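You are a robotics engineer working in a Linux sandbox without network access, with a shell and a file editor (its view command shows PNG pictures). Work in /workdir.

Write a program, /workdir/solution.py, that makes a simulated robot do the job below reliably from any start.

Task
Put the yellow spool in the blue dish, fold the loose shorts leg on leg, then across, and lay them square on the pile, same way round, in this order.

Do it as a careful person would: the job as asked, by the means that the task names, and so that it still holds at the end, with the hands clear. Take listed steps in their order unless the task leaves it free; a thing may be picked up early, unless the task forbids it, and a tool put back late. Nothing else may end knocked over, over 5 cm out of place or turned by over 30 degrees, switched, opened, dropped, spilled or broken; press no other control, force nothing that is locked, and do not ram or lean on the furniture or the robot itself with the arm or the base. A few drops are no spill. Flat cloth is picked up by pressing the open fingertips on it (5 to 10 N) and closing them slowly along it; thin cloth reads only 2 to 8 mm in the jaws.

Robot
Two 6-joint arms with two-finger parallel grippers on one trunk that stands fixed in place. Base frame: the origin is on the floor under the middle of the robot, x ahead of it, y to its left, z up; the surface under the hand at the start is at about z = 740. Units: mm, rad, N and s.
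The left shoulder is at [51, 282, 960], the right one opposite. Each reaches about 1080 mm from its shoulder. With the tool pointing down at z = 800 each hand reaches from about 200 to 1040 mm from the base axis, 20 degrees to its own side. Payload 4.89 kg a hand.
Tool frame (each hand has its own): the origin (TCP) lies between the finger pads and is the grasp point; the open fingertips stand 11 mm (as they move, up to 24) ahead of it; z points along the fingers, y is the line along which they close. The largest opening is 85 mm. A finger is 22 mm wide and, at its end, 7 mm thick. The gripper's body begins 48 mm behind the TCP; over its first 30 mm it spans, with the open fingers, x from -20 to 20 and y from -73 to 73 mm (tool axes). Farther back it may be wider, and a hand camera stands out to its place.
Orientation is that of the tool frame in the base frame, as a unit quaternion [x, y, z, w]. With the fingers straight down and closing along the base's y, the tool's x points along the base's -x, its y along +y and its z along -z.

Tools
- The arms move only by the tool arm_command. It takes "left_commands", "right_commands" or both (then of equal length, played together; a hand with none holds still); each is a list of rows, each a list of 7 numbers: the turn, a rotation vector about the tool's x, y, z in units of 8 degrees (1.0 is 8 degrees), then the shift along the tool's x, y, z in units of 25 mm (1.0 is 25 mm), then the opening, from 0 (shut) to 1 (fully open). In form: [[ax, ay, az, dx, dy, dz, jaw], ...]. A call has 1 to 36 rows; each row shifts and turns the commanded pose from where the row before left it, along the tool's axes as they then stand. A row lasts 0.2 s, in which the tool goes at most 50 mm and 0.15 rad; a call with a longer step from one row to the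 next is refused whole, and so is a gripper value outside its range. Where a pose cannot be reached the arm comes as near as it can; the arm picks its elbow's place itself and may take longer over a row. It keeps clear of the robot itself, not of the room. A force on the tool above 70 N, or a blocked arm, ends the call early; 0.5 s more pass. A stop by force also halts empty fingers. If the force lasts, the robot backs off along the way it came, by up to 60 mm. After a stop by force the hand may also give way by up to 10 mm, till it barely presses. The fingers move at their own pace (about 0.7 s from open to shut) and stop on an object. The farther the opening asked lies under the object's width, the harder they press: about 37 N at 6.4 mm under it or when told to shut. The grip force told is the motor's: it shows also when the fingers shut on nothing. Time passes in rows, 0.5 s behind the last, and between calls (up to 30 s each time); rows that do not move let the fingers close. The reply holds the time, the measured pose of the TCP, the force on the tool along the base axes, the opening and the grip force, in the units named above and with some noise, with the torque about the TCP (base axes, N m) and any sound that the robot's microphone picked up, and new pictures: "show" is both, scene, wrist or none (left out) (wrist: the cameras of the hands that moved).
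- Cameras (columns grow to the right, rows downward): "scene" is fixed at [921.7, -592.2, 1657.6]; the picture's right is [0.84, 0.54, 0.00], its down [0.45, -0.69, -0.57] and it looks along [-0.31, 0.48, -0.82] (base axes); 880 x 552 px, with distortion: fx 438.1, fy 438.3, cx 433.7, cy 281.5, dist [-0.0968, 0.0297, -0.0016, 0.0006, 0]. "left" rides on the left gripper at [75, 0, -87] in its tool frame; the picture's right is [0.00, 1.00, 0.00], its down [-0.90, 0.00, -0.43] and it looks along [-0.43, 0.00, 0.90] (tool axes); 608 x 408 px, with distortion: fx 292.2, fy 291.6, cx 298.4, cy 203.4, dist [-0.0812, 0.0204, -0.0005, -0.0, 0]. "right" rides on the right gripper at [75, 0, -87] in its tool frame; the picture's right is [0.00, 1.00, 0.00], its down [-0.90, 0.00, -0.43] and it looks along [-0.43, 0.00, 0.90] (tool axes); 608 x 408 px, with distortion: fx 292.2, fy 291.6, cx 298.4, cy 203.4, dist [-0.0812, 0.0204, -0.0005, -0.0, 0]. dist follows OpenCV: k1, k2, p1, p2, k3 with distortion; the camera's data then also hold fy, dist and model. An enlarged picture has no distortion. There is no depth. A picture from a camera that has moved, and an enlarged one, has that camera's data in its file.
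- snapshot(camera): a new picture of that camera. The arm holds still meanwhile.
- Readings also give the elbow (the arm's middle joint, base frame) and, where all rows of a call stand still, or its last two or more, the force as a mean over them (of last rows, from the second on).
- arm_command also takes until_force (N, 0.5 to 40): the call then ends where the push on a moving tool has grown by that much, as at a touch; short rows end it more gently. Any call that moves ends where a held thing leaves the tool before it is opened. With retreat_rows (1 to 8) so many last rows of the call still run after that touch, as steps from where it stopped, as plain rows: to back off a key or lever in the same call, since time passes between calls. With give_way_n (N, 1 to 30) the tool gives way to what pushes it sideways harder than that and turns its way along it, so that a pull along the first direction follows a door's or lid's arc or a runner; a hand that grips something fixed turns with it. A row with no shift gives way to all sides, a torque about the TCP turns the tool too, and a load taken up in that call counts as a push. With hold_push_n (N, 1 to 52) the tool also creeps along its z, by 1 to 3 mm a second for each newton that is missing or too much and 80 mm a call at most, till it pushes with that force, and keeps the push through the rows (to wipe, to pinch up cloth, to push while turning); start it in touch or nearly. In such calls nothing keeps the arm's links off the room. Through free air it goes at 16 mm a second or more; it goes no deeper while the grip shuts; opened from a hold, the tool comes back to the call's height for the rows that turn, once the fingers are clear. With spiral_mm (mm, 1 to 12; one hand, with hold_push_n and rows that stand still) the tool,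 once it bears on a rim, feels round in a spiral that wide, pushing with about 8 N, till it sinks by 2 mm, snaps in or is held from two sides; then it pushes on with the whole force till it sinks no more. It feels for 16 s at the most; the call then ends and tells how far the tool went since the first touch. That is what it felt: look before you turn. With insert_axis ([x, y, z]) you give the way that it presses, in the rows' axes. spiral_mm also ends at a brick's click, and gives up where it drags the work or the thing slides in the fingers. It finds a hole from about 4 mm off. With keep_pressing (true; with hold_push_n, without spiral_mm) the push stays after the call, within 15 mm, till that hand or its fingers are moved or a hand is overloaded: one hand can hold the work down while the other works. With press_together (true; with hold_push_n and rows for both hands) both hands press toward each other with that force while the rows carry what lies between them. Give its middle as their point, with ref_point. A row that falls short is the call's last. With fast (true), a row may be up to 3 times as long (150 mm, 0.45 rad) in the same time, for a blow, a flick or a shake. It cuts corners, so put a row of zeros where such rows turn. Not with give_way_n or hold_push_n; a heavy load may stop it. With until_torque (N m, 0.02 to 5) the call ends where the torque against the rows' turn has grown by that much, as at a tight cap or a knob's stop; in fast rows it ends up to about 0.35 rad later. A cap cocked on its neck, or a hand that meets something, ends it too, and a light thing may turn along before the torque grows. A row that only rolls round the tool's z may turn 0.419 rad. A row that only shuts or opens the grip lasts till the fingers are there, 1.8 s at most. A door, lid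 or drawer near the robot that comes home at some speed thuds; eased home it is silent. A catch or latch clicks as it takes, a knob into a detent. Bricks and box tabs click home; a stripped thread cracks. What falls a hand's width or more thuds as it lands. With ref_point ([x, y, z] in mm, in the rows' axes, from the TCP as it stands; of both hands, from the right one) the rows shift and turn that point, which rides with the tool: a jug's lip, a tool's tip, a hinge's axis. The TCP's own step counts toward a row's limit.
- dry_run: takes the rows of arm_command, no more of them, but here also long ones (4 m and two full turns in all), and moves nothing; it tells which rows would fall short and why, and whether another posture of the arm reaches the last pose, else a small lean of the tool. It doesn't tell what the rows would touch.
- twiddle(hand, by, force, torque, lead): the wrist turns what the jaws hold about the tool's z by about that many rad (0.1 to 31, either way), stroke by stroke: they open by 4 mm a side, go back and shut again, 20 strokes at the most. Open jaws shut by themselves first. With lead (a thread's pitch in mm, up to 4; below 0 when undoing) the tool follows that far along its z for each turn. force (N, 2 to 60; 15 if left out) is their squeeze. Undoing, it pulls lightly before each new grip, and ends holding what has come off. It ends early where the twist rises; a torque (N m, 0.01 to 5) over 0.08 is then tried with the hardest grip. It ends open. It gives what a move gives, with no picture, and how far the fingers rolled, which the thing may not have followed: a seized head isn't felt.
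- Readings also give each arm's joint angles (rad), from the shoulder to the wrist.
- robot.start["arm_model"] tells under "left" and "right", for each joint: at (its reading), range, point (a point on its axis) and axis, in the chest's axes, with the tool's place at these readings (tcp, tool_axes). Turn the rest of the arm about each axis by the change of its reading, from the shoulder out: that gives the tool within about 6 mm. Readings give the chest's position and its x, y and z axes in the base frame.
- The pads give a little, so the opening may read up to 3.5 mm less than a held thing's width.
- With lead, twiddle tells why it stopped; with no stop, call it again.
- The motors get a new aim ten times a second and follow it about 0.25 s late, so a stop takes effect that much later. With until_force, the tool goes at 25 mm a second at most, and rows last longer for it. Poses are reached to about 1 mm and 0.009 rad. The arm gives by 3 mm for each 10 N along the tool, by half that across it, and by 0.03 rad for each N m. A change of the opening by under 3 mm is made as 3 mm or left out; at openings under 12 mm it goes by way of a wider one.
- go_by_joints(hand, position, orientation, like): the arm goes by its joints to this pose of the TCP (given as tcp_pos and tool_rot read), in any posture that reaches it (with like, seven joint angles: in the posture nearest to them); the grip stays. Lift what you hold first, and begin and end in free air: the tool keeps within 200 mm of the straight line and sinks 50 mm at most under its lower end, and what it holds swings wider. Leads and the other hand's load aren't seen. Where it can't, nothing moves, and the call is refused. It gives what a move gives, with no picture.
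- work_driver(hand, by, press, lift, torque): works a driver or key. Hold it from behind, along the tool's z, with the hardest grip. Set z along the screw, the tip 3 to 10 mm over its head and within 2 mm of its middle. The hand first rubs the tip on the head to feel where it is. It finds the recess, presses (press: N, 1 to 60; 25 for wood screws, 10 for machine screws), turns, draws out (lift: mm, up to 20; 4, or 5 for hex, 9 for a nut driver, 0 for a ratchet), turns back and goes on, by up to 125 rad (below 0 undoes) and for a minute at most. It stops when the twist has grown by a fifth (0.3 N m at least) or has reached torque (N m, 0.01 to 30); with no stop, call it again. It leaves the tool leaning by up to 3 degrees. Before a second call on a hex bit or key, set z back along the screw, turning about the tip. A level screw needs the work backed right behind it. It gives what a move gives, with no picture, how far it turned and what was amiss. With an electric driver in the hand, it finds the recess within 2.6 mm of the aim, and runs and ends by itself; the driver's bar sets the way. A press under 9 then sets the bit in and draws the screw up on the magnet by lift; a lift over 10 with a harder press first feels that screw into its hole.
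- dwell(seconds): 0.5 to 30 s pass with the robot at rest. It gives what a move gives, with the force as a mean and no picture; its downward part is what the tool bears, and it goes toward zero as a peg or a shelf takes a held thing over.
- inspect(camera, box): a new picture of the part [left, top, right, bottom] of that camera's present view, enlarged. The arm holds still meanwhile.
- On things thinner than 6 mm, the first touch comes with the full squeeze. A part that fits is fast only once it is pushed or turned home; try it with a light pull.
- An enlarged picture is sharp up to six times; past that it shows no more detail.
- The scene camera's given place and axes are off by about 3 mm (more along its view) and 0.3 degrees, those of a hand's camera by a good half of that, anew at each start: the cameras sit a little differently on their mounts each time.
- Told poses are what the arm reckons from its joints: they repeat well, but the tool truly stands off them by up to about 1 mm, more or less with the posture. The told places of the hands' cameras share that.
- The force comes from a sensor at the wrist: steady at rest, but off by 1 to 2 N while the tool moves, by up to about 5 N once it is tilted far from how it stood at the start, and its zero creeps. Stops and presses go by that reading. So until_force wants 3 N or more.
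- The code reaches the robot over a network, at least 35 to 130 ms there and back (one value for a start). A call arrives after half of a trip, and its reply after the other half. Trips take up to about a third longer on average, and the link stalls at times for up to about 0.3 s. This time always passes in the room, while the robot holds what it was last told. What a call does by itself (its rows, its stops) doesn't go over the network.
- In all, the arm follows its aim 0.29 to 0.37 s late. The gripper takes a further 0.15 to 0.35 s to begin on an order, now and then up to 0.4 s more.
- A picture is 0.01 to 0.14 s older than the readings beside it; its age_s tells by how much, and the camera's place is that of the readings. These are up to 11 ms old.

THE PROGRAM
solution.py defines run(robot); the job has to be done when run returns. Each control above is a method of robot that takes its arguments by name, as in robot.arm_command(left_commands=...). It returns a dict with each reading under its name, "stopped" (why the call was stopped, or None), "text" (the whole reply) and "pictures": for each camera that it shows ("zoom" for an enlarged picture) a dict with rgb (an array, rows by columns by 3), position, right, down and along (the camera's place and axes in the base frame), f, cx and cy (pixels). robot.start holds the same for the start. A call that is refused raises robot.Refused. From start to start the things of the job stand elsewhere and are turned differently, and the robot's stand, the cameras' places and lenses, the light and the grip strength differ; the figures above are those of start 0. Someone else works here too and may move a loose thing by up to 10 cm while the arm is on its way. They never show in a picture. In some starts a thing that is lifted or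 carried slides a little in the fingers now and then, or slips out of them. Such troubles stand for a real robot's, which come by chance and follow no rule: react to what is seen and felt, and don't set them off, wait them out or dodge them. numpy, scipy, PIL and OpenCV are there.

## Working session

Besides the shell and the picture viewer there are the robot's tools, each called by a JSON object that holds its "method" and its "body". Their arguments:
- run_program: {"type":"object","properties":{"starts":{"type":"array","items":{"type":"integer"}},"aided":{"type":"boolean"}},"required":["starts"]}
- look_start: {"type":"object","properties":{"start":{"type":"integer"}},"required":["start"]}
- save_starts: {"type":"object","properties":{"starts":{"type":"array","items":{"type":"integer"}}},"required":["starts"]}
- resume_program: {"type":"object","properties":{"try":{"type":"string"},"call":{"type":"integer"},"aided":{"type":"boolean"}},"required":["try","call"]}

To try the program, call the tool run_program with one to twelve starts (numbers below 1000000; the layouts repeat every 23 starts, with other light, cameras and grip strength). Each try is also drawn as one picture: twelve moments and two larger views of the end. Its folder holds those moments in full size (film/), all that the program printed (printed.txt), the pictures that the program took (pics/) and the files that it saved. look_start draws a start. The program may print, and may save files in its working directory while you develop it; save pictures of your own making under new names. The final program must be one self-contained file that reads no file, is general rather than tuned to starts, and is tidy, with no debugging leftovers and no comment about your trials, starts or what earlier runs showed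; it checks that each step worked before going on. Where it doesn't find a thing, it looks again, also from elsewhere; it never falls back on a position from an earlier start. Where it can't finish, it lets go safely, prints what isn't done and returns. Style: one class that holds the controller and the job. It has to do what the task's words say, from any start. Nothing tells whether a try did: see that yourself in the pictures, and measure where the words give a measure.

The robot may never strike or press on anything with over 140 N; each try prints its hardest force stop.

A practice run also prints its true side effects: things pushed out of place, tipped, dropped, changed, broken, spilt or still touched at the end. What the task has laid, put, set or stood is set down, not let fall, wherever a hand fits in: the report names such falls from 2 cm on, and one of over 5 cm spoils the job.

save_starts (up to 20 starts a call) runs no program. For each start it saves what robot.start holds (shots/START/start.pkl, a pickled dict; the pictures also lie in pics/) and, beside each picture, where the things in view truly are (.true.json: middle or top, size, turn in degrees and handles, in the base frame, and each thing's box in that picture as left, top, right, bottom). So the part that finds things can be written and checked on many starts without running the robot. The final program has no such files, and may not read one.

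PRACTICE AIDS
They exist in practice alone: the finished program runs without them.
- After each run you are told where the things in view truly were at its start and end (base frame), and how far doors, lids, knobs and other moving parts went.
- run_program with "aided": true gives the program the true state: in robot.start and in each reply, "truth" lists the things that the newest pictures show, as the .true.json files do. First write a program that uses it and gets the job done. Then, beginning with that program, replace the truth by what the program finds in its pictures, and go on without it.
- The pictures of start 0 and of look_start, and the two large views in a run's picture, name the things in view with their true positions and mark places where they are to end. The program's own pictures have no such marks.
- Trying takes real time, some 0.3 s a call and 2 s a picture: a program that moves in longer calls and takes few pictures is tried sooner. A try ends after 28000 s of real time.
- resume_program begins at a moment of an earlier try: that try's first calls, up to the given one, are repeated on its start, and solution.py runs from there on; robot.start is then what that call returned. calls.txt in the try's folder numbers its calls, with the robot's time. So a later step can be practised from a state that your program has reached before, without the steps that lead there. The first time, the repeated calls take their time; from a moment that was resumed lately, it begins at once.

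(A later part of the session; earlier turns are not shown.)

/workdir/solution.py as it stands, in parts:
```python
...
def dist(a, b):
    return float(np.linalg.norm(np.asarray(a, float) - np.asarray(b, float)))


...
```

View /workdir/v/s.jpg

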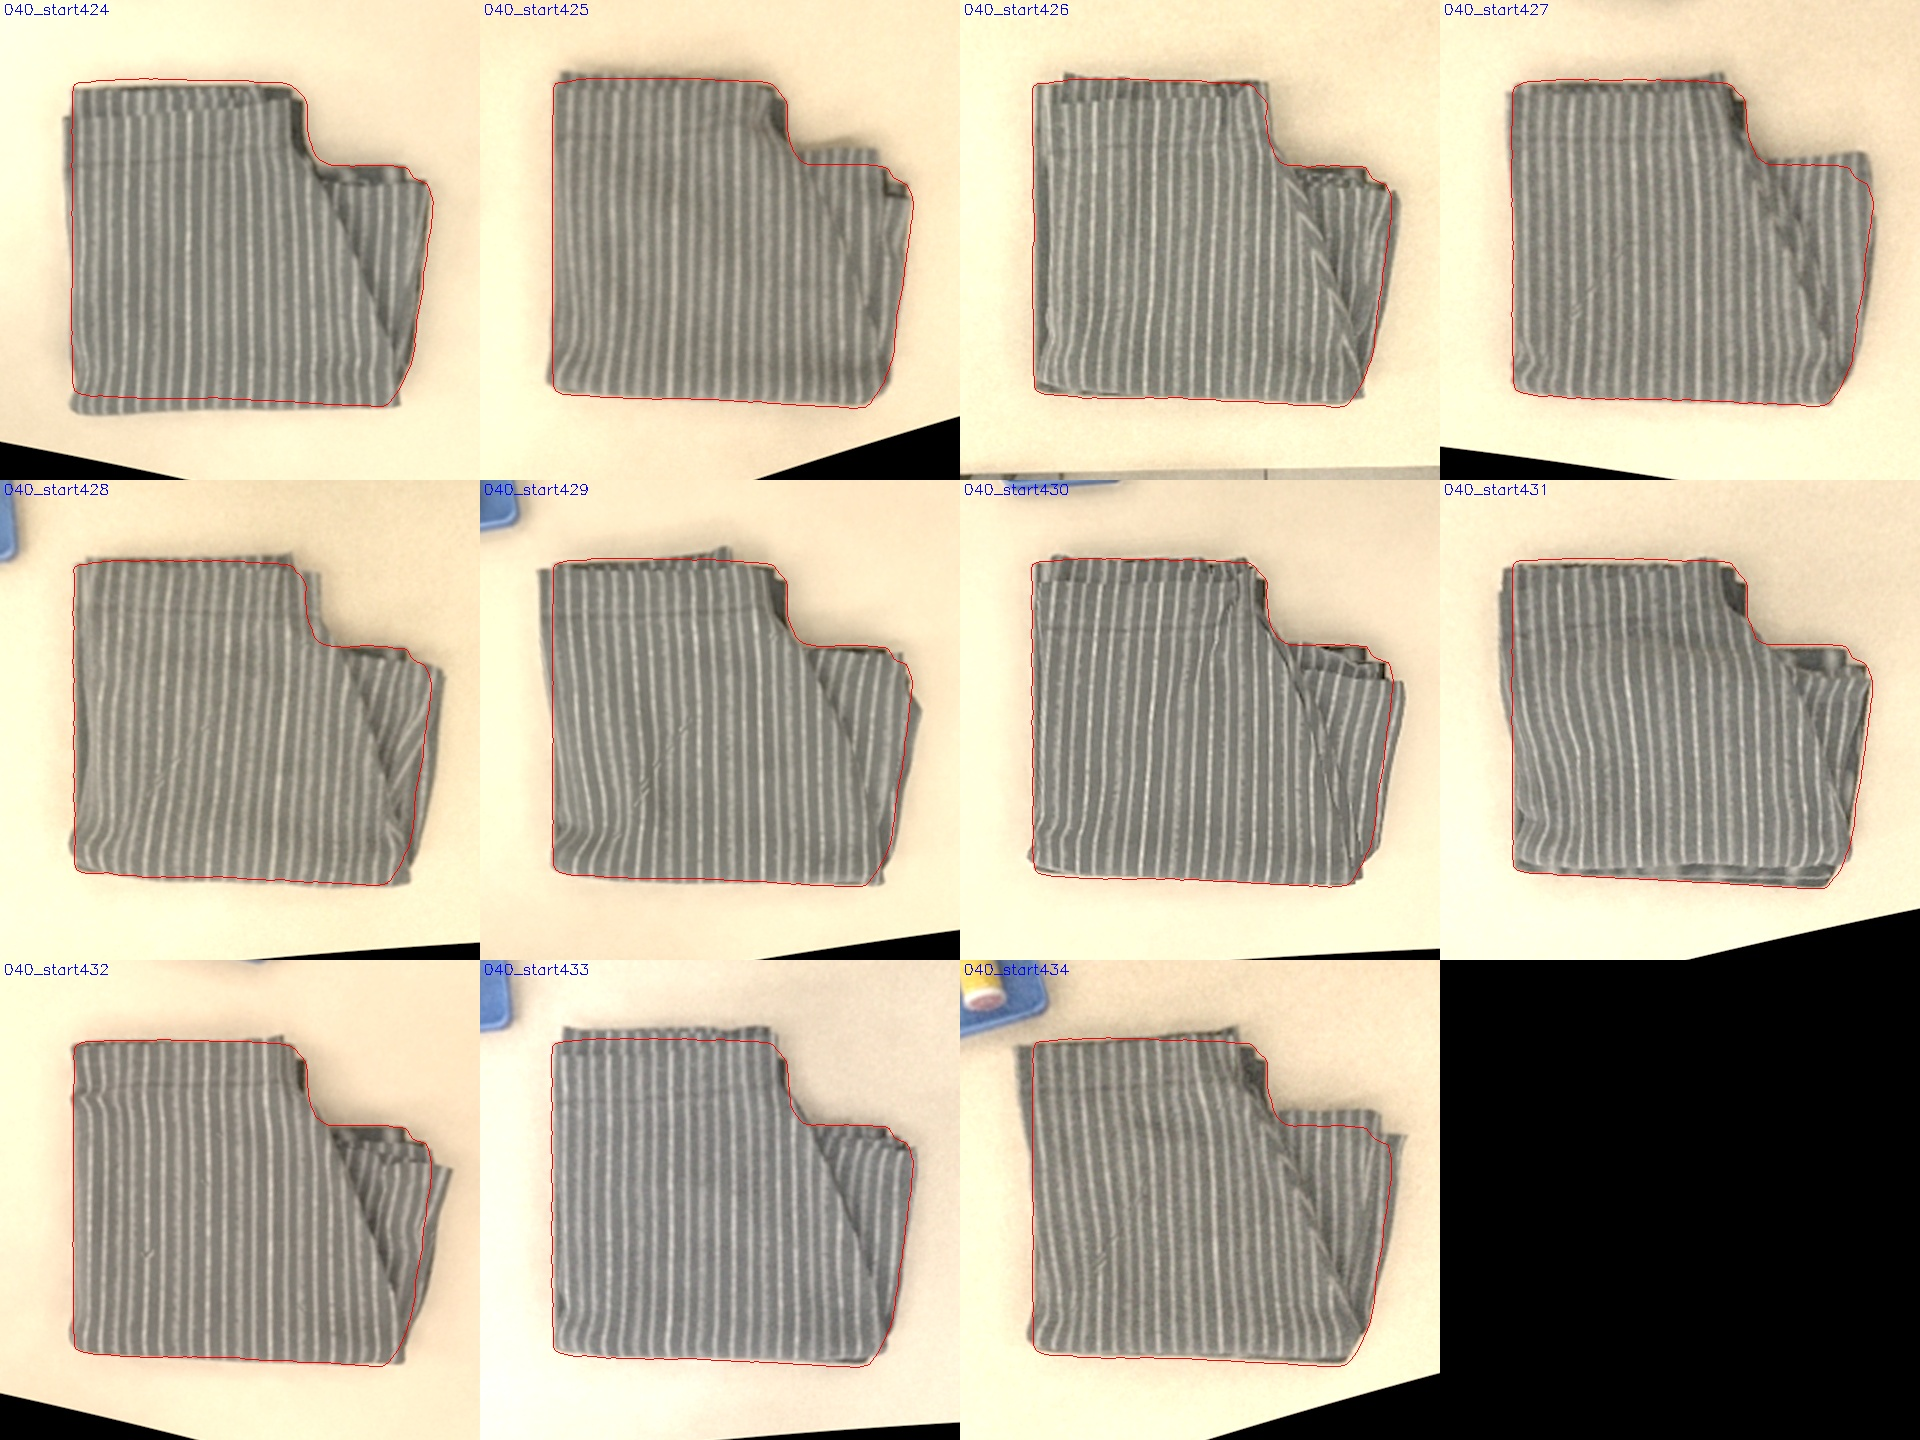

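View /workdir/runs/040_start431/film.png

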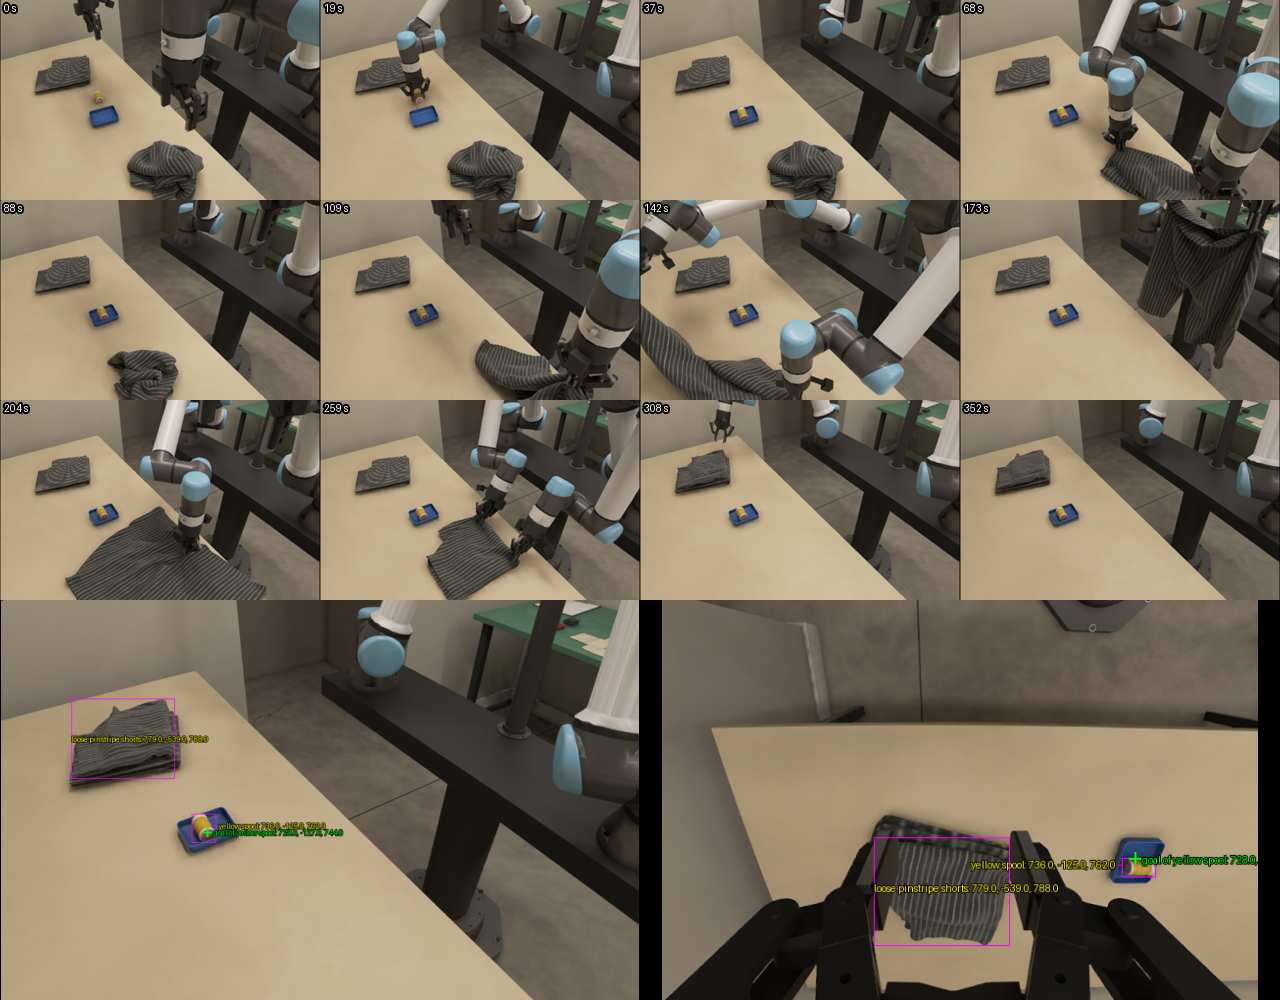

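```bash
cd /workdir && cmp solution.py runs/040_start431/solution.py && cmp solution.py runs/039_start412/solution.py && echo same; grep -n -i -E "open\(|imread|imwrite|pickle|json|truth|DEV|dbg|debug|trial|start [0-9]|np\.load|os\." solution.py; echo "--- classes"; grep -n "^class \|^def run\|^import\|^from" solution.py; echo "--- comments"; grep -n "#" solution.py | cut -c1-150
python3 - <<'E'
import math
hem={412:((535,-636),(541,-631)),413:((719,-770),(745,-814)),414:((627,-734),(648,-756)),415:((498,-671),(496,-672)),416:((616,-765),(624,-839)),417:((515,-662),(511,-623)),418:((800,-654),(802,-662)),419:((627,-690),(649,-681)),420:((569,-805),(574,-783)),421:((659,-831),(651,-855)),422:((725,-642),(701,-671)),423:((676,-635),(648,-633)),424:((560,-866),(550,-854)),425:((654,-786),(614,-791)),426:((442,-656),(438,-668)),427:((637,-595),(681,-597)),428:((655,-776),(673,-761)),429:((456,-774),(480,-778)),430:((601,-542),(620,-522)),431:((786,-715),(768,-636)),432:((521,-692),(508,-697)),433:((613,-754),(624,-744)),434:((610,-575),(638,-563))}
print({k:round(math.dist(*v)) for k,v in hem.items()})
E
```

```text
same
--- classes
2:import contextlib
3:import itertools
4:import math
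6:import cv2
7:import numpy as np
8:from scipy import ndimage
9:from scipy.spatial import cKDTree
10:from scipy.spatial.transform import Rotation
225:class Job:
1400:def run(robot):
--- comments
17:# The robot, in mm.
29:# The clock's readings, in s, after which the shorts are no longer taken off the pile again, and no longer spread anew.
32:# The things, in mm.
38:# Outlines of the shorts with the waist's middle at the origin and the legs along x: one outer seam,
39:# the spread pair, the pair folded leg on leg. Last the folded pair, from the corner where both folds meet.
45:# Places on the folded pair's rim by which it can be drawn, and the headings in which they face.
49:# How far from the waist the cross fold is held, at its inner and its outer end.
51:# How far the pile's rounded rim reaches past its silhouette: near, right, far and left.
55:# What a step raises when it goes wrong, or when a silhouette lacks the part that is to be measured.
58:# The top view in which the table is charted.
250:    # ---------------------------------------------------------------- the arms' geometry
320:    # ---------------------------------------------------------------- moving
407:    # ---------------------------------------------------------------- seeing
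548:    # ---------------------------------------------------------------- the spool
621:    # ---------------------------------------------------------------- seeing the shorts
719:    # ---------------------------------------------------------------- handling cloth
899:    # ---------------------------------------------------------------- spreading the shorts
1045:    # ---------------------------------------------------------------- folding
1115:    # ---------------------------------------------------------------- the pile
1323:    # ---------------------------------------------------------------- the job
{412: 8, 413: 51, 414: 30, 415: 2, 416: 74, 417: 39, 418: 8, 419: 24, 420: 23, 421: 25, 422: 38, 423: 28, 424: 16, 425: 40, 426: 13, 427: 44, 428: 23, 429: 24, 430: 28, 431: 81, 432: 14, 433: 15, 434: 30}
```

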